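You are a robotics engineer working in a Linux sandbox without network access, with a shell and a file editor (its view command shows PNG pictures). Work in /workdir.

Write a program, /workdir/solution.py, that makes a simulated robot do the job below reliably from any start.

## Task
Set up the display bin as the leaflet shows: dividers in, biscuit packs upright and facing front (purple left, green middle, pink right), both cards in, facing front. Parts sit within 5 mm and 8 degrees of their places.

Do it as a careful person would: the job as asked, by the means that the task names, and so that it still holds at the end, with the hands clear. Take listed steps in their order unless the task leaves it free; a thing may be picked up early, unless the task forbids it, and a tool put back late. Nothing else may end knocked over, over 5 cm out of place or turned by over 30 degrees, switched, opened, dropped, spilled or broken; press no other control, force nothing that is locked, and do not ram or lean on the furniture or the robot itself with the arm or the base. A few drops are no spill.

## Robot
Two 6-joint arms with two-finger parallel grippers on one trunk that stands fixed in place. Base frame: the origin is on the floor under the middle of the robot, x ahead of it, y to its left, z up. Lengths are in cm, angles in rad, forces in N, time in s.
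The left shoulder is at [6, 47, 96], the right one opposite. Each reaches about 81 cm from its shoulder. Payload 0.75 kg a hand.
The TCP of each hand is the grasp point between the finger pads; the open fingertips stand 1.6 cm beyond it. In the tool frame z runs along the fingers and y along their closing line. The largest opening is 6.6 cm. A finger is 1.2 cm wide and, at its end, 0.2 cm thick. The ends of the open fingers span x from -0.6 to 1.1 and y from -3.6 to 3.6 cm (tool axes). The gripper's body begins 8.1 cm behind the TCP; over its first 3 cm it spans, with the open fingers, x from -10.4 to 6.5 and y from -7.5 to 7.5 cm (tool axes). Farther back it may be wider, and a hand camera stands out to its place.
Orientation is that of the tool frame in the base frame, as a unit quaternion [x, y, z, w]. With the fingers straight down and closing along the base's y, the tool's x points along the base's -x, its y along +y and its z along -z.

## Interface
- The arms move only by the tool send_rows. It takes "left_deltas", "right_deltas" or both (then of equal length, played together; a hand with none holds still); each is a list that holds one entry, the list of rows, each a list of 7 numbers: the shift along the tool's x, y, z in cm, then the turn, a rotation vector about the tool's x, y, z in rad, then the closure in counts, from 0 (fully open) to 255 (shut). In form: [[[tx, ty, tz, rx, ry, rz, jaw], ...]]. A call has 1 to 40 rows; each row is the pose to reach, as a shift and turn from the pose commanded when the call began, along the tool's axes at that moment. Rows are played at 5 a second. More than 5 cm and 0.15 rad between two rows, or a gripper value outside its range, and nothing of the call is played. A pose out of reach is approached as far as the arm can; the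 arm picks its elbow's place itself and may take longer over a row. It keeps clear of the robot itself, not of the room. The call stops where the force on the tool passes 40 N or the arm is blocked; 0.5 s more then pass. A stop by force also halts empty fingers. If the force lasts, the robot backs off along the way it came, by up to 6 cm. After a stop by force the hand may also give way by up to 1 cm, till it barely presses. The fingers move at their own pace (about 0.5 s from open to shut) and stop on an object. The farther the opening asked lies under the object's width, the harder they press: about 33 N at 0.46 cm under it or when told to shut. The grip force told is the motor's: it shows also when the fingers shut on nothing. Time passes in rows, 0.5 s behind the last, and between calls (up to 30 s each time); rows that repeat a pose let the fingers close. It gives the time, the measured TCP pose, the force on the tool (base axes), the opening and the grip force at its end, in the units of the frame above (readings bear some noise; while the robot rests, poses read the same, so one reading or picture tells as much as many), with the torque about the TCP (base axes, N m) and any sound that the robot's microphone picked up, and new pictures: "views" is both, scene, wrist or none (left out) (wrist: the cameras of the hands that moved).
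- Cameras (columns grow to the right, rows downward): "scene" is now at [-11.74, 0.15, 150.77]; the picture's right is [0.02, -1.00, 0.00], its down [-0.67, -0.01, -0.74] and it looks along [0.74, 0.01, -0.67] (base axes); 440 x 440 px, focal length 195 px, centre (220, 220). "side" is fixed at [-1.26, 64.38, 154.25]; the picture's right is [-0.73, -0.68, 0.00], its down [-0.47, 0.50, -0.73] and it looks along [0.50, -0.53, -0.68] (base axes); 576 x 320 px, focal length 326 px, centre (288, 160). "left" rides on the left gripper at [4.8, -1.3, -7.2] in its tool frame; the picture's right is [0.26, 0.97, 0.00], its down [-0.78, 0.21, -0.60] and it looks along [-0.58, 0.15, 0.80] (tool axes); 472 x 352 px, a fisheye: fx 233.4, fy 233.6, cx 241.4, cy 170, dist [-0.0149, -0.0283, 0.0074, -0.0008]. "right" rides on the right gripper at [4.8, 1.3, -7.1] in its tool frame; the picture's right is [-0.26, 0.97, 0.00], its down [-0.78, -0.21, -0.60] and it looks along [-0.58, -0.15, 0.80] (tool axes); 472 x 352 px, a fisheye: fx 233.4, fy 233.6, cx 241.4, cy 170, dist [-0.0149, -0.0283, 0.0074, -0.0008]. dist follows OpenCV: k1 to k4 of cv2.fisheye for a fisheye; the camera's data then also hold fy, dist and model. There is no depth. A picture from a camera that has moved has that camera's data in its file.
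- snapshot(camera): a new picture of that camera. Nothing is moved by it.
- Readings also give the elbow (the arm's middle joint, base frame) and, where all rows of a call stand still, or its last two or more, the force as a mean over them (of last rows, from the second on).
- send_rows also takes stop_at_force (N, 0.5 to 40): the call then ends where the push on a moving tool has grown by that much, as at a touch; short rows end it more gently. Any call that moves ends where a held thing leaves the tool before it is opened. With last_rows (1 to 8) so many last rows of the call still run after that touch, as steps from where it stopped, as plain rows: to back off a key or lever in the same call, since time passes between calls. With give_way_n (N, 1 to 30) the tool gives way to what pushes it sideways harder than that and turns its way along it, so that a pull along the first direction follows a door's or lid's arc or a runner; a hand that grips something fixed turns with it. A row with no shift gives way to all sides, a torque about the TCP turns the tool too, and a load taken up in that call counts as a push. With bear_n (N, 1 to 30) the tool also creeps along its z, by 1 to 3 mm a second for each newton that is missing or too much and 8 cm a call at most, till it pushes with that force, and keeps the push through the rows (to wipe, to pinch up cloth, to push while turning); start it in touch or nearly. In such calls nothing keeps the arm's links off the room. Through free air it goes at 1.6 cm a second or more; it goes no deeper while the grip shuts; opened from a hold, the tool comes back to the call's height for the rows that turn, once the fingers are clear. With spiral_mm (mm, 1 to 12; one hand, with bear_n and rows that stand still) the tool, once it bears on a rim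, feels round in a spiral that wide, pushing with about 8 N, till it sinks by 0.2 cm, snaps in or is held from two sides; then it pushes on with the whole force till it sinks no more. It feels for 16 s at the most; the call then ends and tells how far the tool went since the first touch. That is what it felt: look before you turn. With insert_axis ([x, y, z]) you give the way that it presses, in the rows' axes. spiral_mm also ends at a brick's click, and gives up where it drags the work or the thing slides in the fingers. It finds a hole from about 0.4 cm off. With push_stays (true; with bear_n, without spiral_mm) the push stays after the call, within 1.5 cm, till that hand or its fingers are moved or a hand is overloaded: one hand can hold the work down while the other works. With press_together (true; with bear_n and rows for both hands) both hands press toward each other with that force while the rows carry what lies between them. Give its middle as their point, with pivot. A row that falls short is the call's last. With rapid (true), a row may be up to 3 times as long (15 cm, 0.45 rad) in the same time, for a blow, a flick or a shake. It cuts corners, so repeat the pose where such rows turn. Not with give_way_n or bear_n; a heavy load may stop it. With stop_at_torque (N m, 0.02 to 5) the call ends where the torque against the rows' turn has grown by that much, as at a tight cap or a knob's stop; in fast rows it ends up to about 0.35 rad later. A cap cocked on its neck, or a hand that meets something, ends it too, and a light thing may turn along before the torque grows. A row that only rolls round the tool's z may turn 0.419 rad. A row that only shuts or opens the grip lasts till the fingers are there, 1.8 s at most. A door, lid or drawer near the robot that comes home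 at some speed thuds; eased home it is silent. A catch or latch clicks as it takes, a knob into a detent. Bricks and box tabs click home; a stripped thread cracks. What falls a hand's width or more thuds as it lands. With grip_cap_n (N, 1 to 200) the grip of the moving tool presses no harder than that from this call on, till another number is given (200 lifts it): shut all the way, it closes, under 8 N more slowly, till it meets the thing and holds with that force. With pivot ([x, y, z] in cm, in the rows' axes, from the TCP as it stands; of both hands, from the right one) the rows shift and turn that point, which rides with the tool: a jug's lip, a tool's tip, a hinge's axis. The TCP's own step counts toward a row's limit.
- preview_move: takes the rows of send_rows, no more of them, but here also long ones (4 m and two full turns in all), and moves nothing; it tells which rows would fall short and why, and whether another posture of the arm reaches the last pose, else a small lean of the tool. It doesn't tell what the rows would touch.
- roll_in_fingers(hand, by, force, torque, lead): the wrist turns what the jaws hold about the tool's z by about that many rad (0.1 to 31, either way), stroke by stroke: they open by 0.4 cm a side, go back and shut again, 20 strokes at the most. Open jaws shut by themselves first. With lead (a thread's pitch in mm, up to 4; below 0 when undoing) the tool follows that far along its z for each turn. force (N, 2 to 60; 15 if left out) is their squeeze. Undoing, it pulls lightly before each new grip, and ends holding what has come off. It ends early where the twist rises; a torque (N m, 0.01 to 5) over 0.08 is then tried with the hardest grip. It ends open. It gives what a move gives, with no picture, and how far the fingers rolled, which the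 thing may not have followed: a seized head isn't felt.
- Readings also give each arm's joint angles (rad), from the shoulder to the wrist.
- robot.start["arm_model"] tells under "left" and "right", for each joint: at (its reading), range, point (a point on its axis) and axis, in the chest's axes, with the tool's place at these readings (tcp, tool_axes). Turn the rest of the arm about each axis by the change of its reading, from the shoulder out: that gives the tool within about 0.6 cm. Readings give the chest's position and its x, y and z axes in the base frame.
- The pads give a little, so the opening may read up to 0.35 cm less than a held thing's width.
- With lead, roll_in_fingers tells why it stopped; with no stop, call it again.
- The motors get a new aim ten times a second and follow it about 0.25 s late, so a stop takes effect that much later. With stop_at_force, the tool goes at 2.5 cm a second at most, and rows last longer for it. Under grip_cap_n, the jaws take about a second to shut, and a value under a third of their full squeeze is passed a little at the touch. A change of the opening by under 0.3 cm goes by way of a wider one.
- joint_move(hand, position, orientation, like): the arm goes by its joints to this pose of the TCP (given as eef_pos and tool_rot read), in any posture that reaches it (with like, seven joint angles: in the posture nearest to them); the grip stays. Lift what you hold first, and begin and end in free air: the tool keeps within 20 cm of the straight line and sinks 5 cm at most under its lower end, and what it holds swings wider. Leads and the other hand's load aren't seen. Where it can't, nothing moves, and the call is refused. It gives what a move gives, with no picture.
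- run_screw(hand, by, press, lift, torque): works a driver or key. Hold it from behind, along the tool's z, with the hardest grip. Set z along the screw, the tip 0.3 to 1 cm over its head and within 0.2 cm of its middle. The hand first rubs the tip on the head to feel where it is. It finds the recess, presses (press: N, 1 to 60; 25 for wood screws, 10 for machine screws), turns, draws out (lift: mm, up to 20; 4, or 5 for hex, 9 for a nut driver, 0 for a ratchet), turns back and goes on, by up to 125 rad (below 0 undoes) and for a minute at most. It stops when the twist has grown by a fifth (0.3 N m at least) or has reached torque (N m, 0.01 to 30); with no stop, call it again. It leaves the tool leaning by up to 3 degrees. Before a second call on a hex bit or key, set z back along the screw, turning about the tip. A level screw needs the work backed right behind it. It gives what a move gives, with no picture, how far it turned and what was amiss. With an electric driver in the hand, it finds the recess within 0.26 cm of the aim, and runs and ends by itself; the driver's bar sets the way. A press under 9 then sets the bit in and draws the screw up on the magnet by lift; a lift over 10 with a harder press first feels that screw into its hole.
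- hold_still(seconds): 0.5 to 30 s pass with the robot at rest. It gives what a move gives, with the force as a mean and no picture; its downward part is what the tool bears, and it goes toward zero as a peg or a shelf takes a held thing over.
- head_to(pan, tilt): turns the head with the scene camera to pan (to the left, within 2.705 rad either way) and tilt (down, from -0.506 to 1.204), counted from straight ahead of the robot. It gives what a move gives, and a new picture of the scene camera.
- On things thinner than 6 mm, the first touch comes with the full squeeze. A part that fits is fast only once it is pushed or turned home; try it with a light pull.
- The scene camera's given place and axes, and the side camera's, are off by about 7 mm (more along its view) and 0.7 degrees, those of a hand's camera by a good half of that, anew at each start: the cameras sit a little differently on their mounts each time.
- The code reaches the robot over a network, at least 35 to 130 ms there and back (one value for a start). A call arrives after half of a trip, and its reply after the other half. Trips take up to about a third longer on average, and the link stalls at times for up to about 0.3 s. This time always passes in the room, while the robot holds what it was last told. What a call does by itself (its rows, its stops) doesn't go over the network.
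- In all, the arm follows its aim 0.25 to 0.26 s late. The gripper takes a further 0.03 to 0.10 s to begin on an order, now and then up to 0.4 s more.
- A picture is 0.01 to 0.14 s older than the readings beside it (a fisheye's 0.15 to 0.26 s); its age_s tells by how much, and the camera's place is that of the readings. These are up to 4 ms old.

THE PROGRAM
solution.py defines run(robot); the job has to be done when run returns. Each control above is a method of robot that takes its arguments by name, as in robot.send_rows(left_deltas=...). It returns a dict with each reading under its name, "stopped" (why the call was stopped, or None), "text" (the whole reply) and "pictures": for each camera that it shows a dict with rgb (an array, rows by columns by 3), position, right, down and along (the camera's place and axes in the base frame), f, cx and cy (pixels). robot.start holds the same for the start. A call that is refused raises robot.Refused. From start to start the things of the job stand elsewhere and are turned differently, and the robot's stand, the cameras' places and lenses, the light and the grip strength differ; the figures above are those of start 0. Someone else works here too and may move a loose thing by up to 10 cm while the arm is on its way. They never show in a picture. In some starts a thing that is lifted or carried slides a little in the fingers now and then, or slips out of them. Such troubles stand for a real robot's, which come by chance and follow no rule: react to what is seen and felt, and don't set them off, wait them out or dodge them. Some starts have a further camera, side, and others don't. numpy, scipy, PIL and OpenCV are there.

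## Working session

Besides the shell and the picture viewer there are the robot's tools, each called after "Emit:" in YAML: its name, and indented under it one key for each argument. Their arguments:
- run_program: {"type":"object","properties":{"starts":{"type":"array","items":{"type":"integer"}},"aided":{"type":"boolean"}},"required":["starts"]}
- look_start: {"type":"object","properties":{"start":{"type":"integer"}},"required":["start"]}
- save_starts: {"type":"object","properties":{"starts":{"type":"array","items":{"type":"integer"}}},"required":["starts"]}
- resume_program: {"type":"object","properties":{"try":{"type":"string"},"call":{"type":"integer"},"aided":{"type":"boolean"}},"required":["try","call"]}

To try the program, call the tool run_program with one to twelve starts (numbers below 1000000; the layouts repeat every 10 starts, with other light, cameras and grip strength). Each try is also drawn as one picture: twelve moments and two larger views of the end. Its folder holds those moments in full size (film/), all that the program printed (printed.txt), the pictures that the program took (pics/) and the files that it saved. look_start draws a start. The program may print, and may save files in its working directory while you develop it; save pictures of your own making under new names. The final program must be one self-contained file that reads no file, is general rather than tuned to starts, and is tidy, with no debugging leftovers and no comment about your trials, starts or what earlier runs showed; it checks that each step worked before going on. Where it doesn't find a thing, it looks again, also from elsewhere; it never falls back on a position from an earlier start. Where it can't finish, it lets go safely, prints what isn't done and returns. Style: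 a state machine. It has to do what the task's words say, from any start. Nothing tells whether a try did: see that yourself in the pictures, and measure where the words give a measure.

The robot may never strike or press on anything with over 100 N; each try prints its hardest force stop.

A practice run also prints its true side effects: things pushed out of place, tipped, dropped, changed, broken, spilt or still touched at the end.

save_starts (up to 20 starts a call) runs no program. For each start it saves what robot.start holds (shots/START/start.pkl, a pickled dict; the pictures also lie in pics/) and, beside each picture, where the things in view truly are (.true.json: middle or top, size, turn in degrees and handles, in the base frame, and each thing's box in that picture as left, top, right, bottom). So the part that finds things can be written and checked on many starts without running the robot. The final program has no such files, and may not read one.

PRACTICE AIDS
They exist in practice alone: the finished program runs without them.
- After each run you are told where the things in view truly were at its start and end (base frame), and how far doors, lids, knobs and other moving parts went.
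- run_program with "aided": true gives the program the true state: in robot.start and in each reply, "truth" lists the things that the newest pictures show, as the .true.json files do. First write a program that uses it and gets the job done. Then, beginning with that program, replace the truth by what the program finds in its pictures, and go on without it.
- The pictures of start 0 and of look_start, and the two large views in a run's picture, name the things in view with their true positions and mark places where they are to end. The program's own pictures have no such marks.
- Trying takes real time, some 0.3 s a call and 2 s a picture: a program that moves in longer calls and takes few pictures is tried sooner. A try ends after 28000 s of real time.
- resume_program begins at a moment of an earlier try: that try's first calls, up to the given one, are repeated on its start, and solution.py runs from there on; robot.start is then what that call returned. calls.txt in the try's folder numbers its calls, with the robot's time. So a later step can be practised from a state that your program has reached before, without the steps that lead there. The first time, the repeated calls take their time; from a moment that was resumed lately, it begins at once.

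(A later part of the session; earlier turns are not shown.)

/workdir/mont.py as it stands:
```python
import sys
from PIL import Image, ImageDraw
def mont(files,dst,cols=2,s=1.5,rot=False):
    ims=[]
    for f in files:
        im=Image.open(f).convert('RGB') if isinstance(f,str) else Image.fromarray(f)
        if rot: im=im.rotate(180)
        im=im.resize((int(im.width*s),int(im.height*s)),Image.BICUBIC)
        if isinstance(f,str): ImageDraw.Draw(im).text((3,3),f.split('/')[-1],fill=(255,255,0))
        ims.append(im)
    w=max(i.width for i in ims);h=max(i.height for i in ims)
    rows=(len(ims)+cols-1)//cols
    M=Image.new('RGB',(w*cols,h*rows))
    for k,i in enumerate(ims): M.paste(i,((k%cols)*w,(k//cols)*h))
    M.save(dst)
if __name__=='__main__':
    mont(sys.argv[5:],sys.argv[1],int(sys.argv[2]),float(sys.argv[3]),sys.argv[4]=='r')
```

```bash
cd /workdir; cat src/e_world.py src/f_room.py src/g_work.py src/h_job.py
```

```text
# ---------------------------------------------------------------- what is known


class Thing:
    """Something of the job. While a hand holds it, grasp is its pose in the tool frame."""

    def __init__(self, kind, pose):
        self.kind, self.pose, self.grasp = kind, pose, None
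        self.rest = 1.03 if kind in FLAVOURS else 0.0
        self.credit = 0

    @property
    def shape(self):
        return SHAPES[self.kind]

    @property
    def skin(self):
        return skin(*BOXES[self.kind], 2.0)

    @property
    def solids(self):
        return Solids.box(*BOXES[self.kind]).at(self.pose)


class Calibration:
    """A Kalman filter over both arms' errors, the table's height and the things that lie still on it."""

    def __init__(self, arms, table):
        self.arms, self.marks = arms, []
        self.fixed = len(arms) * len(ERROR_SIZES) + 1
        self.mean = np.r_[np.zeros(self.fixed - 1), table]
        self.cov = np.eye(self.fixed)

    @property
    def table(self):
        return self.mean[self.fixed - 1]

    def terms(self, arm):
        first = self.arms.index(arm) * len(ERROR_SIZES)
        return slice(first, first + len(ERROR_SIZES))

    def place(self, thing):
        first = self.fixed + 3 * self.marks.index(thing)
        return slice(first, first + 3)

    def grow(self, mean, sigma):
        self.mean = np.r_[self.mean, mean]
        self.cov = np.pad(self.cov, (0, len(mean))) + np.diag(np.r_[np.zeros(len(self.cov)), sigma] ** 2)

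    def shrink(self, part):
        self.mean = np.delete(self.mean, part)
        self.cov = np.delete(np.delete(self.cov, part, 0), part, 1)

    def release(self, *things):
        """Forgets that things lie still (all of them if none is named)."""
        for thing in things or list(self.marks):
            if thing in self.marks:
                self.shrink(self.place(thing))
                self.marks.remove(thing)

    def effects(self, view):
        """The shift and turn of the view's camera for each error of its arm."""
        arm = view.arm
        poses = [arm.true_pose(view.q, arm.error + step) @ arm.mount
                 for step in np.r_[[0 * arm.error], 0.01 * np.eye(len(arm.error))]]
        return np.array([np.r_[(P - poses[0])[:3, 3], rotvec(P[:3, :3] @ poses[0][:3, :3].T)] for P in poses[1:]]).T / 0.01

    def doubt(self, view):
        """How far off the camera's height over the table and its tilt may be, in cm and in degrees."""
        J = np.zeros((6, len(self.mean)))
        J[:, self.terms(view.arm)], J[2, self.fixed - 1] = self.effects(view), -1
        sigma = np.sqrt(np.diag(J @ self.cov @ J.T))
        return sigma[2] + 0.1, np.degrees(sigma[3:5].max()) + 0.2

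    def fuse(self, view, sightings):
        """Takes in (thing, fit) pairs of one view. Returns the things that do rest flat on the table."""
        arm, effects, to_camera = view.arm, self.effects(view), inv(view.pose)
        for thing, fit in sightings:
            if thing not in self.marks:
                self.marks.append(thing)
                self.grow([*fit.pose[:2, 3], heading(fit.pose)], [20, 20, 60])
        self.grow(np.zeros(6), spread(0.05, 0.1))

        def camera(mean):
            pose = arm.true_pose(view.q, mean[self.terms(arm)]) @ arm.mount
            return frame(rot(mean[-3:]) @ pose[:3, :3], pose[:3, 3] + mean[-6:-3])

        def resting(thing, mean):
            x, y, degrees = mean[self.place(thing)]
            return flat(x, y, mean[self.fixed - 1] + thing.rest, degrees)

        def update(thing, seen, noise):
            mean = self.mean
            for _ in range(3):
                eye, pose = camera(mean), resting(thing, mean)
                lever = np.eye(6)
                lever[:3, 3:] = np.cross(np.eye(3), pose[:3, 3] - eye[:3, 3]).T
                J = np.zeros((6, len(mean)))
                J[:, self.terms(arm)], J[:, -6:], J[2, self.fixed - 1] = lever @ effects, lever, -1
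                J[[0, 1, 5], self.place(thing)] = -np.diag([1, 1, np.radians(1)])
                J = np.kron(np.eye(2), pose[:3, :3].T) @ J
                miss = to_six(inv(pose) @ eye @ seen) - J @ (mean - self.mean)
                weight = np.linalg.inv(J @ self.cov @ J.T + noise)
                gain = self.cov @ J.T @ weight
                mean = self.mean - gain @ miss
            if miss @ weight @ miss > 25:
                return False
            self.mean, self.cov = mean, self.cov - gain @ J @ self.cov
            self.cov = (self.cov + self.cov.T) / 2
            return True

        agreed = []
        for thing, fit in sorted(sightings, key=lambda pair: -pair[1].hits):
            noise = np.linalg.inv(fit.information + np.diag(spread(5.0, 20.0) ** -2))
            seen = to_camera @ fit.pose @ from_six(-noise @ fit.slope)
            noise = noise + np.diag(spread(0.04, 0.2 if thing.kind == "bin" else 0.8) ** 2)
            if not update(thing, seen, noise):
                part = self.place(thing)
                self.cov[part, part] += np.diag([20.0, 20.0, 60.0]) ** 2
                if not update(thing, seen, noise):
                    thing.pose = fit.pose
                    continue
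            agreed.append(thing)
        view.pose = camera(self.mean)
        view.eye = view.pose[:3, 3]
        self.shrink(slice(-6, None))
        for thing, _ in sightings:
            if thing not in agreed:
                self.release(thing)
        for thing in self.marks:
            thing.pose = resting(thing, self.mean)
        for each in self.arms:
            each.error = self.mean[self.terms(each)]
        return agreed


def calibrate_mount(arm, views):
    """Finds where the camera truly sits on the hand from the fingers in its pictures."""
    to_camera = inv(arm.mount)
    fit = Fit(lambda eye, view: finger_edges(view.width).at(to_camera), views, arm.mount, spread(0.4, 0.4),
              (30, 25, 20, 14, 10, 6, 4, 3, 3), own=True)
    if fit.score > 0.5:
        arm.mount = arm.mount @ inv(fit.pose) @ arm.mount
    return fit.score > 0.5


# ---------------------------------------------------------------- the room

TABLE = 74.0
# The robot's own platform, and the space behind the bin in which the leaflet stands.
FURNITURE = Solids.box([-60, -80, 0], [17.5, 80, 83.5]) + Solids.box([67, -19, 0], [100, 25, 100])
# Joint angles of the left arm; the right arm takes their mirror image.
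HOME = (-0.1, -0.25, 2.0, 0.0, 1.25, 0.0)
SURVEY = ((-0.02, 0.45, 1.33, -0.02, 0.66, -2.36), (-0.1, 0.61, 1.02, -0.35, 1.16, -1.65),
          (-0.23, 0.1, 1.94, -0.69, 0.73, -1.63), (-0.67, 0.58, 1.12, -0.54, 1.6, -0.6),
          (-0.36, 0.12, 1.77, -0.02, 1.72, 0.7), (-0.6, 0.33, 1.65, 0.47, 1.6, 1.39),
          (-0.25, 0.68, 0.94, 0.65, 1.33, 2.21), (-0.51, 0.22, 1.73, 0.6, 0.75, 2.25))
# The line of sight, in the tool frame, that runs through the free part of a hand's picture.
SIGHT = unit([-0.2, 0, 1])


def posture(arm, joints):
    return np.multiply(joints, [arm.sign, 1, 1, arm.sign, 1, arm.sign])


def effort(q, start):
    return float(np.linalg.norm((q - start) * [2, 2, 1.5, 0.7, 0.7, 0.5]))


class Room:
    """Where everything is, and how the arms get about and look at it."""

    def __init__(self, robot):
        self.robot = robot
        self.arms = self.left, self.right = [Arm(robot, side) for side in ("left", "right")]
        self.calibration = Calibration(self.arms, TABLE)
        self.bin = self.rack = None
        self.packs, self.stock, self.placed = [], {}, {}

    @property
    def table(self):
        return self.calibration.table

    def other(self, arm):
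        return self.right if arm is self.left else self.left

    def things(self):
        everything = [self.bin, self.rack, *self.packs, *self.stock.values(), *self.placed.values()]
        return [thing for thing in everything if thing]

    def obstacles(self, arm, without=()):
        other = self.other(arm)
        solids = FURNITURE + Solids.box([0, -150, 0], [200, 150, self.table])
        if other not in without:
            solids = solids + other.body()
        for thing in self.things():
            if thing not in without:
                solids = solids + thing.solids
        if other.held and other.held not in without:
            solids = solids + Solids.box(*BOXES[other.held.kind]).at(other.pose @ other.held.grasp)
        return solids

    def screens(self, arm, without=()):
        """What may stand between the arm's camera and the things on the table."""
        solids = self.other(arm).body()
        for thing in [*self.stock.values(), *self.placed.values()]:
            if thing not in without:
                solids = solids + thing.solids
        for hand in self.arms:
            if hand.held and hand.held not in without:
                solids = solids + Solids.box(*BOXES[hand.held.kind]).at(hand.pose @ hand.held.grasp)
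        return solids

    # ------------------------------------------------------------ getting about

    def route(self, arm, q, without=()):
        """A list of joint angles that leads to q well clear of everything, or None."""
        obstacles, home = self.obstacles(arm, without), posture(arm, HOME)
        ends = [(arm.skin(end), obstacles.clearance(arm.skin(end))) for end in (arm.goal, q)]

        def clear(point):
            points = arm.skin(point)
            near = min(room + 0.15 * np.linalg.norm(points - end, axis=1).max() for end, room in ends)
            return obstacles.clearance(points) > min(near, 2.5) - 0.3

        def lifted(end, by):
            return [end - [0, by, 0, 0, 0, 0]] if by else []

        for by_home, first, last in sorted(itertools.product((0, 1), (0, 0.15, 0.4), (0, 0.15, 0.4)), key=sum):
            stops = [arm.goal, *lifted(arm.goal, first), *[home] * by_home, *lifted(q, last), q]
            path = [point for a, b in zip(stops, stops[1:]) for point in arm.joint_path(b, a)]
            if all(map(clear, path)):
                return path
        return None

    def travel(self, arm, q, without=()):
        if arm.lost:
            arm.sync()
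        path, other = self.route(arm, q, without), self.other(arm)
        if path is None and not other.held and effort(other.goal, posture(other, HOME)) > 0.1:
            self.park(other)
            path = self.route(arm, q, without)
        if path is None:
            raise Trouble(f"the {arm.side} hand has no free way")
        if not arm.follow(path):
            raise Trouble(f"the {arm.side} hand was stopped on its way")

    def park(self, arm):
        home = posture(arm, HOME)
        if arm.lost:
            arm.sync()
        arm.follow(self.route(arm, home) or arm.joint_path(home))

    def viewpoints(self, arm, target, toward, distance, without=(), hidden=None):
        """Joint angles from which the camera looks at a target from about the given side, best first."""
        eye, found = arm.mount[:3, 3], []
        sight = unit(SIGHT - [0, eye[1] / distance, 0])
        base = np.stack([unit(np.cross([0, 1, 0], sight)), unit(np.cross(sight, np.cross([0, 1, 0], sight))), sight])
        toward = unit(toward)
        across = unit(np.cross([0.01, 0, 1], toward))
        for a, b in grid(*[np.arange(-2, 3) * 0.22] * 2):
            back = unit(toward + a * across + b * np.cross(toward, across))
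            down = unit(back * back[2] - [0.01, 0, 1])
            for roll in np.radians(np.arange(-180, 180, 30)):
                R = rot(back * roll) @ np.stack([down, np.cross(-back, down), -back], 1) @ base
                q = arm.solve(frame(R, target + distance * back - R @ eye)) - arm.error[:6] * ERROR_SIZES[:6]
                if (q > LOWEST + 0.05).all() and (q < HIGHEST - 0.05).all():
                    found.append((3 * np.hypot(a, b) + 0.3 * effort(q, arm.goal), q))
        obstacles = self.obstacles(arm, without)
        for _, q in sorted(found, key=lambda pair: pair[0]):
            camera = (arm.true_pose(q) @ arm.mount)[:3, 3]
            if obstacles.clearance(arm.skin(q)) > 2.0 and not (hidden and hidden(camera)):
                yield q

    def look(self, arm):
        arm.note(self.robot.hold_still(seconds=0.5))
        return View(arm, self.robot.snapshot(camera=arm.side)["pictures"][arm.side])

    def look_at(self, arm, target, toward, distance, hidden=None):
        """Moves the camera to see a target and takes a picture; None where the arm finds no place for that."""
        for q in itertools.islice(self.viewpoints(arm, target, toward, distance, hidden=hidden), 4):
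            if self.route(arm, q):
                self.travel(arm, q)
                return self.look(arm)
        return None

    # ------------------------------------------------------------ reading pictures

    def observe(self, view):
        """Updates what lies on the table, and the calibration, from one picture. Returns what was seen."""
        view.refresh()
        sightings = self.sight_packs(view)
        seen = self.calibration.fuse(view, sightings) if sightings else []
        for pack in list(self.packs):
            if pack in seen:
                pack.credit = min(pack.credit + 1, 2)
            elif self.should_show(view, pack) or pack.credit == 0:
                pack.credit -= 1
                if pack.credit <= 0:
                    self.forget(pack)
        fit = self.sight_bin(view)
        if fit:
            self.bin = self.bin or Thing("bin", fit.pose)
            seen += self.calibration.fuse(view, [(self.bin, fit)])
            self.follow_bin()
        return seen

    def forget(self, pack):
        self.calibration.release(pack)
        self.packs.remove(pack)

    def should_show(self, view, thing):
        corners = carry(thing.pose, grid([-4.5, 0, 4.5], [-3.5, 0, 3.5], [0.5]))
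        line = view.eye - thing.pose[:3, 3]
        screens = self.screens(view.arm) + (self.bin.solids if self.bin else Solids())
        return (np.linalg.norm(line) < 40 and unit(line)[2] > 0.6 and sample(view.free, view.pixels(corners)).min() > 0.99
                and not screens.hide(corners, view.eye).any())

    def sight_packs(self, view):
        cm, degrees = self.calibration.doubt(view)
        taken = sum((thing.solids for thing in (self.bin, self.rack) if thing), Solids())
        sightings = []
        for guess in [pack.pose for pack in self.packs] + spot_packs(view, self.table + 1.03):
            line = view.eye - guess[:3, 3]
            if (unit(line)[2] < 0.45 or taken.clearance(guess[None, :3, 3]) < 1.5
                    or any(apart(guess, fit.pose)[0] < 4 for _, fit in sightings)):
                continue
            off = cm + np.linalg.norm(line) * np.radians(degrees) * 0.7
            sigma = spread([1 + off, 1 + off, off], [degrees + 1, degrees + 1, 8])
            fit = Fit(print_shape, [view], guess, sigma, (np.clip(150 / np.linalg.norm(line), 4, 9), 4, 3))
            flavour = fit.score > 0.65 and fit.count > 15 and flavour_at(view, fit.pose)
            if not flavour:
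                continue
            fit = Fit(SHAPES[flavour], [view], fit.pose, sigma, (3, 2.5))
            if fit.score < 0.72 or fit.count < 35:
                continue
            near = [pack for pack in self.packs if pack.kind == flavour and apart(pack.pose, fit.pose)[0] < 5]
            if not near:
                near = [Thing(flavour, fit.pose)]
                self.packs += near
            if all(near[0] is not thing for thing, _ in sightings):
                sightings.append((near[0], fit))
        return sightings

    def sight_bin(self, view):
        still = self.bin in self.calibration.marks
        guesses = [self.bin.pose] if self.bin else spot_bin(view, self.table)[:1]
        if not guesses or np.linalg.norm(guesses[0][:3, 3] - view.eye) > 40:
            return None
        cm, degrees = self.calibration.doubt(view)
        sigma = spread([1.0, 1.0, cm + 0.2], [degrees + 0.2, degrees + 0.2, 4])
        starts = [(0, 0, 0)] if still else grid([-3.2, -1.6, 0, 1.6, 3.2], [-1.2, 1.2], [-3, 3])
        screens = self.screens(view.arm)
        fit = max((Fit(bin_shape, [view], guesses[0] @ flat(x, y, 0, angle), sigma, (10, 7, 5, 3, 2.5), screens)
                   for x, y, angle in starts), key=lambda fit: fit.hits)
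        return fit if fit.score > 0.6 and fit.hits > (60 if still else 110) else None

    def follow_bin(self):
        """Moves what stands in the bin along with it."""

    def sight_rack(self, views):
        """Fits the rack, with the plates that are still in it, to pictures."""
        left = self.stock if self.rack else range(len(STOCK))
        shape = group_shape([("rack", np.eye(4))] + [(STOCK[index], groove(index)) for index in left])
        guesses = [self.rack.pose] if self.rack else [guess for view in views for guess in spot_rack(view, self.table)]
        sigma = spread([2, 2, 0.2], [0.5, 0.5, 10])
        fits = [Fit(shape, views, guess @ flat(x, 0, 0, angle), sigma, (14, 10, 7, 5, 3, 3))
                for guess in guesses[:2] for x, angle in grid([-3, -1.5, 0, 1.5, 3], [-10, 0, 10])]
        fit = max(fits, key=lambda fit: fit.hits, default=None)
        if fit is None or fit.score < 0.45 or fit.hits < 30:
            return False
        self.rack = Thing("rack", flat(*fit.pose[:2, 3], self.table, heading(fit.pose)))
        self.stock = {index: Thing(STOCK[index], self.rack.pose @ groove(index)) for index in left}
        return True


# ---------------------------------------------------------------- the hands' work

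TIP = np.array([0.3, 0, 1.62])
PACK_SQUEEZE = 6.0


def raised(pose, cm):
    return shift(z=cm) @ pose


def side_grip(arm, tilt, offset):
    """The tool in the frame of a lying pack that it grips by the top and bottom edges, off the middle."""
    depth = (0.75 - 0.45 * abs(np.sin(np.radians(tilt)))) / np.cos(np.radians(tilt))
    return (turn("z", 90 - 90 * arm.sign) @ shift(-offset) @ turn("y", 180 - tilt)
            @ shift(-TIP[0], 0, depth - TIP[2]))


def top_grip(arm, tilt, along, height):
    """The tool in the frame of an upright part that it pinches from above, leaning toward its own side."""
    side, c, s = -arm.sign, np.cos(np.radians(tilt)), np.sin(np.radians(tilt))
    x, z = np.array([side * c, -s, 0]), np.array([-side * s, -c, 0])
    return frame(np.stack([x, np.cross(z, x), z], 1), [side * along, height, 0]) @ shift(*-TIP)


def pocket(column, row):
    return shift((row - 2) * PITCH, (1 - column) * 2 * SLOT, FLOOR[2] + PACK[1]) @ UPRIGHT


# ---------------------------------------------------------------- the job


class Job:
    """The state machine. Each state is a method that returns the name of the next state."""

    def __init__(self, robot):
        self.room = Room(robot)
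        self.state = "survey"

    def step(self):
        self.state = getattr(self, self.state)()

    def survey(self):
        room = self.room
        for arm in room.arms:
            room.park(arm)
        for arm in room.arms:
            views = []
            room.travel(arm, posture(arm, SURVEY[0]))
            for opening in (1.2, 3.0, 4.8, WIDEST):
                arm.grip(opening)
                views.append(room.look(arm))
            if not calibrate_mount(arm, views):
                raise Trouble(f"the {arm.side} camera does not show the fingers")
            views = views[-1:]
            room.observe(views[0])
            for joints in SURVEY[1:]:
                room.travel(arm, posture(arm, joints))
                views.append(room.look(arm))
                room.observe(views[-1])
            if room.bin:
                for x, y, toward in ((-3, 3, (-0.7, 0.2, 1)), (0, 6, (0.1, 0.8, 1)), (0, 0, (-0.4, 0.4, 1))):
                    view = room.look_at(arm, carry(room.bin.pose, [x, y * arm.sign, 2]), np.multiply(toward, [1, arm.sign, 1]), 22)
                    if view:
                        room.observe(view)
            for view in views:
                view.refresh()
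            showing = [view for view in views if spot_rack(view, room.table)]
            if showing and not room.rack:
                room.sight_rack(showing[:3])
            room.park(arm)
        return None


def run(robot):
    job = Job(robot)
    while job.state:
        job.step()
```

```bash
cd /workdir; cat build.py devtail.py show.py fake.py exp_lib.py exp_a.py exp_b.py; ls runs
```

```text
"""build.py [final] [resume=RUN:CALL] [exp=FILE] [stop=EXPR] [quiet]"""
import sys, glob
from devtools import source
opt=dict((a.split('=',1)+[1])[:2] for a in sys.argv[1:]); s=source()
if 'final' not in opt:
    res=None
    if 'resume' in opt:
        r,c=opt['resume'].split(':'); res=sorted(glob.glob(f'/workdir/runs/{r}*/snaps/{int(c):04d}_*.pkl'))[-1]; print(res)
    s+=f'\nRESUME={res!r}\nSTOP={opt.get("stop")!r}\nVERBOSE={"quiet" not in opt}\n'+open('/workdir/devtail.py').read()
    if 'exp' in opt: s+='\n'+open(opt['exp']).read()
compile(s,'solution.py','exec'); open('/workdir/solution.py','w').write(s); print(len(s.split('\n')),'lines')


# ================================================================ development wrapper
import io, os, pickle, sys, time, traceback, types
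np.set_printoptions(precision=2, suppress=True, linewidth=190)
LOG = {"calls": [], "views": [], "fits": [], "notes": [], "base": 0, "parent": None}


class Recorder:
    def __init__(self, robot):
        self._r, self.start, self.Refused, self.count, self.time = robot, robot.start, robot.Refused, 0, 0

    def __getattr__(self, name):
        def call(**kw):
            self.count += 1
            try:
                reply = getattr(self._r, name)(**kw)
            except self.Refused as e:
                print("REFUSED", self.count, name, e)
                raise
            self.last = reply
            self.time = reply.get("time", self.time)
            LOG["calls"].append((self.count, name, kw, {k: v for k, v in reply.items() if k != "pictures"}))
            extra = [l for l in reply.get("text", "").split("\n") if any(w in l for w in ("sound", "reach", "heard", "thud", "click"))]
            if reply.get("stopped") or extra:
                print("  [call %d]" % self.count, reply.get("stopped"), extra)
            return reply
        return call


class _P(pickle.Pickler):
    def persistent_id(self, o):
        if isinstance(o, Recorder): return "robot"
        if isinstance(o, type) and globals().get(o.__name__) is o and o.__module__ == Job.__module__: return o.__name__
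        if isinstance(o, View): return "none"


def _load(path, robot):
    class U(pickle.Unpickler):
        def persistent_load(self, p): return robot if p == "robot" else None if p == "none" else globals()[p]
    return U(open(path, "rb")).load()


def snap(job):
    os.makedirs("snaps", exist_ok=True)
    R = job.room.robot
    with open("snaps/%04d_%s.pkl" % (R.count, job.state), "wb") as f: _P(f).dump((R.count, job))


_vi, _fi = View.__init__, Fit.__init__


def _view(self, arm, picture):
    _vi(self, arm, picture)
    self.number = arm.robot.count if isinstance(arm.robot, Recorder) else -1
    LOG["views"].append(dict(n=self.number, side=arm.side, q=arm.q, width=arm.width, mount=arm.mount, error=arm.error, pose=self.pose,
                             sum=int(np.asarray(picture["rgb"], np.int64).sum()), pic={k: v for k, v in picture.items() if k != "rgb"}))


def _fit(self, shape, views, guess, sigma, reaches=(8, 5, 3, 2.5), screens=None, own=False):
    _fi(self, shape, views, guess, sigma, reaches, screens, own)
    name = next((k for k, v in SHAPES.items() if v is shape), "group")
    for v in views:
        if not own:
            uv = v.pixels(carry(self.pose, self.sight(shape, v, 2, screens, own)[0])).astype(np.float16) if self.score > 0.3 else None
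            LOG["fits"].append(dict(n=getattr(v, "number", -1), kind=name, guess=guess, pose=self.pose, camera=v.pose, score=self.score,
                                    count=self.count, hits=self.hits, sigma=self.sigma, uv=uv))


def report(job):
    room = job.room
    print("table %.2f" % room.table, "offsets", [np.degrees(a.error[:6] * ERROR_SIZES[:6]).round(1) for a in room.arms])
    for t in (room.bin, room.rack):
        if t: print(t.kind, t.pose[:2, 3], "%.1f" % heading(t.pose))
    print(len(room.packs), "packs:", "; ".join("%s %.1f %.1f %.0f c%d" % (p.kind[:2], *p.pose[:2, 3], heading(p.pose), p.credit) for p in room.packs))


def run(robot):
    View.__init__, Fit.__init__ = _view, _fit
    R = Recorder(robot)
    t0 = time.time()
    job = None
    try:
        if RESUME:
            R.count, job = _load(RESUME, R)
            LOG["base"], LOG["parent"] = R.count, RESUME
        else:
            LOG["start"] = {k: v for k, v in robot.start.items() if k != "pictures"}
            job = Job(R)
        if "experiment" in globals():
            experiment(job)
        else:
            while job.state and not (STOP and eval(STOP)):
                snap(job)
                if VERBOSE: print("==", R.count, job.state, "t=%.0f" % R.time)
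                job.step()
    except Exception:
        traceback.print_exc(file=sys.stdout)
    if job:
        snap(job)
        if VERBOSE: report(job)
    print("calls", R.count, "pictures", len(LOG["views"]), "robot time", R.time, "real %.0f" % (time.time() - t0), "cpu %.0f" % time.process_time())
    pickle.dump(LOG, open("log.pkl", "wb"))
"""show.py RUN out cols scale n1 n2 ... (call numbers of snapshots, ranges a-b allowed) [raw] [crop=x0,y0,x1,y1]"""
from devtools import *
from PIL import Image
from mont import mont
class Run:
    def __init__(s,name):
        s.dir=sorted(glob.glob(f'/workdir/runs/{name}*'))[0]; s.log=pickle.load(open(s.dir+'/log.pkl','rb')); s.files=None
        s.views={v['n']:v for v in s.log['views']}; s.calls={c[0]:c for c in s.log['calls']}
    def rgb(s,n):
        v=s.views[n]; F=sorted(glob.glob(f"{s.dir}/pics/*_{v['side']}.png"),key=lambda f:int(os.path.basename(f).split('_')[0]))
        mine=[w['n'] for w in s.log['views'] if w['side']==v['side']]; k=mine.index(n)-len(mine)
        for f in ([F[k]] if -k<=len(F) else [])+F:
            a=np.asarray(Image.open(f).convert('RGB'))
            if int(a.astype(np.int64).sum())==v['sum']: return a
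    def view(s,n,g,arm=None):
        v=s.views[n]
        if arm is None:
            class F: start=pickle.load(open('/workdir/shots/0/start.pkl','rb'))
            arm=g['Arm'](F,v['side']); arm.mount,arm.error=v['mount'],v['error']
        arm.q,arm.width=v['q'],v['width']; V=g['View'](arm,dict(v['pic'],rgb=s.rgb(n))); V.number=n; return V
    def job(s,call,g,robot=None):
        f=sorted(glob.glob(f'{s.dir}/snaps/{call:04d}_*.pkl'))[-1] if call>=0 else sorted(glob.glob(f'{s.dir}/snaps/*.pkl'))[-1]
        class U(pickle.Unpickler):
            def persistent_load(u,p): return robot if p=='robot' else None if p=='none' else g[p]
        return U(open(f,'rb')).load()[1]
    def painted(s,n,sc,raw=False,crop=None):
        im=cv2.resize((255*(s.rgb(n)/255.)**.8).astype(np.uint8),None,fx=sc,fy=sc,interpolation=cv2.INTER_CUBIC); best={}
        for f in s.log['fits']:
            if f['n']==n and f['uv'] is not None:
                key=(f['kind'],) if f['kind'] in('bin','group') else (f['kind'],*np.round(f['pose'][:3,3]/3))
                if key not in best or f['hits']>=best[key]['hits']: best[key]=f
        if not raw:
            for f in best.values():
                for a in f['uv'].astype(float): cv2.circle(im,tuple(((a+.5)*sc*16-8).astype(int)),13,(0,255,255) if f['score']>.7 else (255,0,0),-1,cv2.LINE_AA,4)
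        im=np.ascontiguousarray(im[::-1,::-1])
        if crop: im=np.ascontiguousarray(im[int(crop[1]*sc):int(crop[3]*sc),int(crop[0]*sc):int(crop[2]*sc)])
        cv2.putText(im,'%d%s '%(n,s.views[n]['side'][0])+' '.join('%s%.2f/%d'%(f['kind'][:2],f['score'],f['count']) for f in best.values()),(3,14),0,.45,(255,255,0),1,cv2.LINE_AA)
        return im
if __name__=='__main__':
    r=Run(sys.argv[1]); N=[]; crop=None
    for a in sys.argv[5:]:
        if a.startswith('crop='): crop=[int(x) for x in a[5:].split(',')]
        elif a!='raw': lo,hi=(a.split('-')*2)[:2]; N+=[n for n in r.views if int(lo)<=n<=int(hi)]
    print(N); mont([r.painted(n,float(sys.argv[4]),'raw' in sys.argv,crop) for n in N],f'/workdir/v/{sys.argv[2]}.png',int(sys.argv[3]),1)
"""dry run of solution.py against a kinematic stand-in (no pictures)"""
import pickle, numpy as np, sys, os
from scipy.spatial.transform import Rotation as Rot
class Fake:
    class Refused(Exception): pass
    def __init__(s,n=0):
        s.start=pickle.load(open(f'/workdir/shots/{n}/start.pkl','rb')); s.s={k:v for k,v in s.start.items() if k!='pictures'}; s.s['stopped']=None; s.s['text']=''
    def joint_move(s,hand,position,orientation): s.s[hand+'_eef_pos']=position; s.s[hand+'_tool_rot']=orientation; return dict(s.s)
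    def send_rows(s,**k):
        for h in('left','right'):
            if h+'_deltas' in k:
                rows=np.array(k[h+'_deltas'][0]); r=rows[-1]; R=Rot.from_quat(s.s[h+'_tool_rot']); s.s['time']+=.2*len(rows)+.5
                assert np.linalg.norm(np.diff(np.r_[[np.zeros(7)],rows][:,:3],axis=0),axis=1).max()<5
                s.s[h+'_eef_pos']=np.array(s.s[h+'_eef_pos'])+R.apply(r[:3]); s.s[h+'_tool_rot']=(R*Rot.from_rotvec(r[3:6])).as_quat(); s.s[h+'_width']=6.6*(1-r[6]/255) or 2.
        return dict(s.s)
    def hold_still(s,seconds): return dict(s.s)
    def snapshot(s,camera): return {'pictures':{camera:s.start['pictures'][camera]},'text':''}
if __name__=='__main__':
    os.makedirs('/tmp/fk',exist_ok=True); os.chdir('/tmp/fk'); g={'__name__':'solution'}; exec(compile(open('/workdir/solution.py').read(),'/workdir/solution.py','exec'),g)
    g['calibrate_mount']=lambda *a:True
    f=Fake()
    if g['RESUME']:
        for a in g['_load'](g['RESUME'],None)[1].room.arms: f.joint_move(a.side,a.aim[:3,3],Rot.from_matrix(a.aim[:3,:3]).as_quat())
    g['Arm'].command=lambda s,q,w:s.read_pose(q)
    g['run'](f)
def err(arm, pose):
    d = to_six(inv(pose) @ arm.pose); return "err %s mm %s deg F %s" % ((10 * (arm.pose - pose)[:3, 3]).round(1), np.degrees(d[3:]).round(1), arm.robot.last.get(arm.side + "_wrist_force"))
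def leaning(point, degrees, tilt, corner=(0.75, 0, 1.62)):
    return shift(*point) @ turn("z", degrees) @ turn("y", 180 - tilt) @ shift(*np.negative(corner))
def radial(arm, p): return np.degrees(np.arctan2(p[1] - arm.shoulder[1], p[0] - arm.shoulder[0]))
HOOK = (1.14, 0, -0.25)
def least_tilt(arm, point, degrees, corner, low=10):
    for tilt in range(low, 51, 2):
        G = leaning(point, degrees, tilt, corner)
        if all(arm.joints_for(raised(G, h), -0.02) is not None for h in (-0.5, 5)): return tilt
def stroke_path(arm, a, b, degrees, corner, low=10):
    ta, tb = least_tilt(arm, a, degrees, corner, low), least_tilt(arm, b, degrees, corner, low); print("tilts", ta, tb)
    n = int(np.linalg.norm(b - a) / 0.6) + 2
    return [leaning(a + (b - a) * s, degrees, ta + (tb - ta) * s, corner) for s in np.linspace(0, 1, n)]
def err(arm, pose):
    d = to_six(inv(pose) @ arm.pose); return "err %s mm %s deg" % ((10 * (arm.pose - pose)[:3, 3]).round(1), np.degrees(d[3:]).round(1))
def held_fit(room, holder, view, sigma=spread(0.5, 5)):
    h = holder.held
    screens = holder.body() if view.arm is not holder else None
    fit = Fit(h.shape, [view], holder.pose @ h.grasp, sigma, (14, 9, 6, 4, 3), screens)
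    d = to_six(inv(holder.pose @ h.grasp) @ fit.pose)
    print("  held fit", view.arm.side, view.number, "%.2f/%d" % (fit.score, fit.count), (10 * d[:3]).round(1), np.degrees(d[3:]).round(1), "sig", (10 * fit.sigma[:3]).round(1), np.degrees(fit.sigma[3:]).round(1))
    return fit
def cycle(room, pack, column, row, tilt=20):
    R = room.robot
    giver = room.left if pack.pose[1, 3] > 0 else room.right; taker = room.other(giver)
    grip = side_grip(giver, tilt, 2.0)
    giver.opening = WIDEST
    room.travel(giver, giver.joints_for(raised(pack.pose @ grip, 6)))
    old = pack.pose; seen = room.observe(room.look(giver)); print("seen", pack in seen, to_six(inv(old) @ pack.pose))
    goal = pack.pose @ grip
    giver.line(raised(goal, 2.2)); print("above", err(giver, raised(goal, 2.2)))
    giver.line(goal, 0.8); print("down", err(giver, goal))
    print("width", giver.grip(0, PACK_SQUEEZE), R.last[giver.side + "_gripper_force"], err(giver, goal))
    pack.grasp = inv(giver.pose) @ pack.pose; giver.held = pack; room.forget(pack)
    giver.line(raised(goal, 6)); print("lifted", giver.width)
    fit = held_fit(room, giver, room.look(giver))
    meet = shift(29, 0, 90) @ turn("y", 30) @ UPRIGHT
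    room.travel(giver, giver.joints_for(meet @ inv(pack.grasp)))
    fit = held_fit(room, giver, room.look(giver)); print("width", giver.width)
    if fit.score > 0.6: pack.grasp = inv(giver.pose) @ fit.pose
    at = giver.pose @ pack.grasp
    pinch = top_grip(taker, 33, 0.3, 1.0)
    taker.opening = 3.8
    room.travel(taker, taker.joints_for(at @ pinch @ shift(z=-6)))
    room.look(taker)
    taker.line(at @ pinch, 1.0); print("taker", err(taker, at @ pinch))
    print("clear", giver.body().clearance(taker.skin(taker.q)))
    room.look(taker); held_fit(room, giver, room.look(giver))
    print("pinch", taker.grip(0, PACK_SQUEEZE), err(taker, at @ pinch))
    held_fit(room, giver, room.look(giver))
    giver.grip(WIDEST); giver.held = None; taker.held = pack; pack.grasp = inv(taker.pose) @ at
    giver.line(giver.pose @ shift(z=-5))
    taker.note(R.last); print("taker width", taker.width)
    fit = held_fit(room, taker, room.look(giver))
    if fit.score > 0.6: pack.grasp = inv(taker.pose) @ fit.pose
    room.look(taker)
    place = room.bin.pose @ pocket(column, row)
    room.travel(taker, taker.joints_for(raised(place, 7) @ inv(pack.grasp)))
    view = room.look_at(giver, raised(place, 4)[:3, 3], (-0.8, 0.4 * giver.sign, 0.7), 21)
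    print("seen", [t.kind for t in room.observe(view)])
    fit = held_fit(room, taker, view)
    if fit.score > 0.6: pack.grasp = inv(taker.pose) @ fit.pose
    place = room.bin.pose @ pocket(column, row)
    goal = place @ inv(pack.grasp)
    taker.line(raised(goal, 5), 1.0); print("hover", err(taker, raised(goal, 5)))
    taker.line(raised(goal, 0.4), 0.8); print("in", err(taker, raised(goal, 0.4)))
    view = room.look(giver); room.observe(view); held_fit(room, taker, view); room.look(taker)
    print("open", taker.grip(taker.width + 0.6)); taker.held = None
    taker.line(raised(goal, 6), 1.0)
    view = room.look(giver); room.observe(view); room.look(taker)
    fit = Fit(pack.shape, [view], place, spread(0.3, 4), (8, 5, 3), RIBS.at(room.bin.pose) + room.screens(giver))
    d = to_six(inv(place) @ fit.pose); print("placed", "%.2f/%d" % (fit.score, fit.count), (10 * d[:3]).round(1), np.degrees(d[3:]).round(1), place[:3, 3])
    pack.pose = place; room.placed[column, row] = pack
    room.park(taker)
def experiment(job):
    room = job.room
    near = lambda x, y: min(room.packs, key=lambda p: np.hypot(*(p.pose[:2, 3] - [x, y])))
    cycle(room, near(43, 32), 2, 1)
    cycle(room, near(42, 21), 2, 0)
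def err(arm, pose):
    d = to_six(inv(pose) @ arm.pose); return "err %s mm %s deg F %s" % ((10 * (arm.pose - pose)[:3, 3]).round(1), np.degrees(d[3:]).round(1), arm.robot.last.get(arm.side + "_wrist_force"))
def leaning(point, degrees, tilt, corner=(0.75, 0, 1.62)):
    return shift(*point) @ turn("z", degrees) @ turn("y", 180 - tilt) @ shift(*np.negative(corner))
def radial(arm, p): return np.degrees(np.arctan2(p[1] - arm.shoulder[1], p[0] - arm.shoulder[0]))
HOOK = (1.14, 0, -0.25)
def least_tilt(arm, point, degrees, corner, low=10):
    for tilt in range(low, 51, 2):
        G = leaning(point, degrees, tilt, corner)
        if all(arm.joints_for(raised(G, h), -0.02) is not None for h in (-0.5, 5)): return tilt
def stroke_path(arm, a, b, degrees, corner, low=10):
    ta, tb = least_tilt(arm, a, degrees, corner, low), least_tilt(arm, b, degrees, corner, low); print("tilts", ta, tb)
    n = int(np.linalg.norm(b - a) / 0.6) + 2
    return [leaning(a + (b - a) * s, degrees, ta + (tb - ta) * s, corner) for s in np.linspace(0, 1, n)]
def drag(room, pack, cm, press):
    arm = room.left if pack.pose[1, 3] > 0 else room.right
    a = radial(arm, pack.pose[:3, 3]); arm.opening = 2.5
    move = shift(-cm * np.cos(np.radians(a)), -cm * np.sin(np.radians(a)))
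    def path():
        p = np.array([*pack.pose[:2, 3], room.table + 2.08 - press]) + move[:3, 3] / cm * 1.2; return stroke_path(arm, p, p + move[:3, 3], a, (0.75, 0, 1.62))
    room.travel(arm, arm.joints_for(raised(path()[0], 5)))
    print("seen", pack in room.observe(room.look(arm)), pack.pose[:2, 3], heading(pack.pose))
    P = path(); room.calibration.release(pack)
    arm.line(raised(P[0], 1.5)); print(err(arm, raised(P[0], 1.5)))
    arm.line(P[0], 0.5); print("pressed", err(arm, P[0])); room.look(arm)
    arm.follow([arm.joints_for(G, 0.05) for G in P]); print("pulled", err(arm, P[-1])); room.look(arm)
    arm.opening = 2.5; arm.line(raised(P[-1], 2)); arm.opening = WIDEST; arm.line(raised(P[-1], 7)); pack.pose = move @ pack.pose; print("expect", pack.pose[:2, 3])
    print("seen", pack in room.observe(room.look(arm)), pack.pose[:2, 3], heading(pack.pose))
def experiment(job):
    room = job.room; B = room.bin.pose; arm = room.right
    near = lambda x, y: min(room.packs, key=lambda p: np.hypot(*(p.pose[:2, 3] - [x, y])))
    drag(room, near(77, 39), 13, 0.6)
    room.park(room.left)
    # pull the bin
    G = B @ shift(-1.5 * PITCH, 0, 0) @ UPRIGHT @ top_grip(arm, 30, 0, 1.6)
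    arm.opening = 2.0
    room.travel(arm, arm.joints_for(raised(G, 7))); room.observe(room.look(arm))
    G = room.bin.pose @ shift(-1.5 * PITCH, 0, 0) @ UPRIGHT @ top_grip(arm, 30, 0, 1.6)
    arm.line(raised(G, 2.5)); arm.line(G, 0.7); print("rib", err(arm, G), arm.grip(0, 20), err(arm, G))
    room.calibration.release(room.bin)
    move = shift(-9, 0.5)
    arm.line(move @ G, 0.6); print("pulled", err(arm, move @ G)); room.look(arm)
    room.bin.pose = arm.pose @ inv(G) @ room.bin.pose
    arm.grip(2.0); arm.line(raised(arm.pose, 7)); arm.opening = WIDEST
    print("expect", room.bin.pose[:2, 3], heading(room.bin.pose))
    for p, t, d in (((0, -3, 2), (-.5, -.5, 1), 22), ((10, -3, 7), (-.6, -.3, 1), 15), ((10, -7, 6), (0, -1, .5), 14), ((10, -4, 7), (0, -.4, 1), 13), ((10, -6, 6), (.5, -1, .7), 15),
                    ((-10, -2, 3), (-.1, -.3, 1), 13), ((-10, -4, 2), (0, -1, .6), 15), ((-10, -1, 2), (-1, -.4, .8), 15)):
        view = room.look_at(arm, carry(room.bin.pose, p), t, d)
        if view: print(view.number, [t.kind for t in room.observe(view)], room.bin.pose[:2, 3], heading(room.bin.pose)); LOG["notes"].append((view.number, inv(room.bin.pose) @ view.pose))
    view = room.look_at(arm, carry(room.rack.pose, [0, 0, 4]), (-.5, -.3, 1), 22); room.observe(view)
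    print(room.sight_rack([view]), room.rack.pose[:2, 3], heading(room.rack.pose))
    arm.opening = 0.0
    P = stroke_path(arm, carry(room.rack.pose, [-1.1, 0, 6.7]), carry(room.rack.pose, [-7.5, 0, 6.7]), heading(room.rack.pose), HOOK, 20)
    room.travel(arm, arm.joints_for(raised(P[0], 5))); room.look(arm)
    arm.line(raised(P[0], 2)); arm.line(P[0], 0.5); print("hook", err(arm, P[0])); room.look(arm)
    arm.follow([arm.joints_for(G, 0.05) for G in P]); print("pulled", err(arm, P[-1])); room.look(arm)
    room.rack.pose = room.rack.pose @ shift(-6); print("expect", room.rack.pose[:2, 3])
    for t in room.stock.values(): t.pose = shift(-6) @ t.pose
    arm.line(raised(P[-1], 5)); arm.opening = WIDEST
    view = room.look_at(arm, carry(room.rack.pose, [0, 0, 4]), (-.5, -.3, 1), 22); room.observe(view)
    print(room.sight_rack([view]), room.rack.pose[:2, 3], heading(room.rack.pose))
002_start1
003_start0
004_start0
005_start0
006_start0
008_start0
008_start3
009_start0
009_start4
010_start0
010_start1
010_start2
010_start3
010_start4
010_start5
010_start6
010_start7
010_start8
010_start9
014_start0
015_start0
016_start0
```

```bash
cd /workdir; python show.py 016_start0 a 4 1 93-150; cat runs/016_start0/printed.txt | head -80; cat shots/0/pics/*scene*.true.json | head -c 3000
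```

```text
[95, 99, 102, 106, 110, 116, 121, 124, 127, 130, 133, 136, 139, 143, 146, 150]
tilts 40 10
seen True [77.82 38.13] -92.8156674050814
tilts 42 10
err [-1.  -0.2  0.6] mm [ 0. -0. -0.] deg F [0.0, 0.0, 1.7]
pressed err [ 2.5 -1.7  7.6] mm [ 0.2 -0.8  0.1] deg F [-7.6, 0.8, 4.8]
pulled err [-0.4 -0.6 -1. ] mm [-0.1 -0.  -0. ] deg F [6.8, -1.3, -2.9]
expect [64.92 39.72]
seen False [64.92 39.72] -92.8156674050814
rib err [-4.3 -1.  -3.2] mm [-0.6  0.5 -0.1] deg F [-4.1, -3.4, 3.2] 1.07 err [-2.3 -0.7 -2.8] mm [-0.2  0.3  0.7] deg F [-2.1, -2.3, 1.4]
pulled err [ 9.  -6.5 -2.6] mm [0.6 0.3 1.6] deg F [8.1, 5.5, -4.1]
expect [43.84 -0.86] -1.9751961957086022
121 ['bin'] [43.64 -0.63] 1.8217500597205174
124 ['pink', 'pink'] [43.62 -0.61] 1.809183313774594
127 [] [43.62 -0.61] 1.809183313774594
130 [] [43.62 -0.61] 1.809183313774594
133 [] [43.62 -0.61] 1.809183313774594
True [ 73.52 -36.16] -1.3409513286049513
tilts 28 20
hook err [-0.2  0.   1. ] mm [ 0.1 -0.  -0.1] deg F [1.6, -0.2, 2.3]
pulled err [ 3.5 -4.   6. ] mm [ 0.2 -1.2  0.7] deg F [9.1, 1.0, 0.3]
expect [ 67.52 -36.02]
False [ 67.52 -36.02] -1.3409513286049513
table 74.16 offsets [array([ 1. , -0.2, -0.1, -4.8, -1. ,  2.2]), array([ 0.1,  0. ,  0.1, -1.6,  0.1,  0.4])]
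bin [43.62 -0.61] 1.8
rack [ 67.52 -36.02] -1.3
16 packs: gr 64.9 39.7 -93 c1; pi 64.8 19.6 -106 c2; pu 64.1 31.1 -56 c2; pu 41.8 21.4 -100 c2; pu 54.5 19.5 -110 c2; gr 52.6 31.1 -95 c2; gr 52.9 47.8 -94 c2; pi 43.5 47.0 -92 c2; pi 43.2 31.6 -92 c2; pi 55.6 -22.4 -72 c2; pi 41.7 -20.3 -71 c2; gr 48.4 -48.0 -102 c2; gr 46.7 -33.3 -99 c2; pu 59.5 -44.7 -117 c2; pu 33.4 -33.7 -134 c2; gr 77.7 38.0 -93 c1
calls 150 pictures 16 robot time 237.2 real 54 cpu 7
{"time_s": 0.0, "things": [{"name": "bin divider", "centre": [72.4, -35.4, 77.6], "size": [17.8, 0.3, 6.2], "yaw": -90.0, "tilt": 3, "foot_top_z": [74.5, 80.7], "box": [267, 213, 301, 222]}, {"name": "bin divider", "centre": [75.4, -35.4, 77.6], "size": [17.8, 0.3, 6.2], "yaw": -90.0, "tilt": 3, "foot_top_z": [74.5, 80.7], "box": [267, 210, 300, 219]}, {"name": "price ticket", "centre": [69.2, -35.5, 77.0], "size": [8.5, 0.3, 5.0], "yaw": -90.0, "tilt": 0, "foot_top_z": [74.5, 79.5], "box": [277, 219, 294, 224]}, {"name": "header card", "centre": [78.4, -35.4, 78.2], "size": [16.0, 0.3, 7.5], "yaw": -90.0, "tilt": 3, "foot_top_z": [74.5, 82.0], "box": [268, 205, 297, 210]}, {"name": "blueberry biscuit pack", "centre": [59.7, -44.3, 75.0], "size": [7.6, 5.8, 2.1], "yaw": -117.0, "tilt": 0, "foot_top_z": [74.0, 76.1], "box": [297, 232, 314, 244]}, {"name": "blueberry biscuit pack", "centre": [41.5, 21.9, 75.0], "size": [7.6, 5.8, 2.1], "yaw": -100.0, "tilt": 0, "foot_top_z": [74.0, 76.1], "box": [163, 259, 183, 272]}, {"name": "blueberry biscuit pack", "centre": [63.7, 31.8, 75.0], "size": [7.6, 5.8, 2.1], "yaw": -56.0, "tilt": 0, "foot_top_z": [74.0, 76.1], "box": [155, 226, 171, 237]}, {"name": "blueberry biscuit pack", "centre": [33.4, -33.4, 75.0], "size": [7.6, 5.8, 2.1], "yaw": -134.0, "tilt": 0, "foot_top_z": [74.0,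 76.1], "box": [288, 273, 311, 293]}, {"name": "blueberry biscuit pack", "centre": [54.2, 20.1, 75.0], "size": [7.6, 5.8, 2.1], "yaw": -110.0, "tilt": 0, "foot_top_z": [74.0, 76.1], "box": [172, 239, 191, 251]}, {"name": "matcha biscuit pack", "centre": [46.8, -32.9, 75.0], "size": [7.6, 5.8, 2.1], "yaw": -99.0, "tilt": 0, "foot_top_z": [74.0, 76.1], "box": [282, 252, 299, 263]}, {"name": "matcha biscuit pack", "centre": [52.2, 31.8, 75.0], "size": [7.6, 5.8, 2.1], "yaw": -94.0, "tilt": 0, "foot_top_z": [74.0, 76.1], "box": [148, 242, 166, 252]}, {"name": "matcha biscuit pack", "centre": [48.6, -47.6, 75.0], "size": [7.6, 5.8, 2.1], "yaw": -101.0, "tilt": 0, "foot_top_z": [74.0, 76.1], "box": [311, 249, 329, 261]}, {"name": "matcha biscuit pack", "centre": [52.5, 48.5, 75.0], "size": [7.6, 5.8, 2.1], "yaw": -94.0, "tilt": 0, "foot_top_z": [74.0, 76.1], "box": [114, 242, 133, 252]}, {"name": "matcha biscuit pack", "centre": [77.4, 39.0, 75.0], "size": [7.6, 5.8, 2.1], "yaw": -92.0, "tilt": 0, "foot_top_z": [74.0, 76.1]}, {"name": "strawberry biscuit pack", "centre": [42.9, 32.2, 75.0], "size": [7.6, 5.8, 2.1], "yaw": -93.0, "tilt": 0, "foot_top_z": [74.0, 76.1], "box": [141, 257, 161, 269]}, {"name": "strawberry biscuit pack", "centre": [41.6, -19.9, 75.0], "size": [7.6, 5.8, 2.1], "yaw": -70.0, "tilt": 0, "foot_top_z": [74.0, 76.1], "box": [254, 259, 275, 274]}]}
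```

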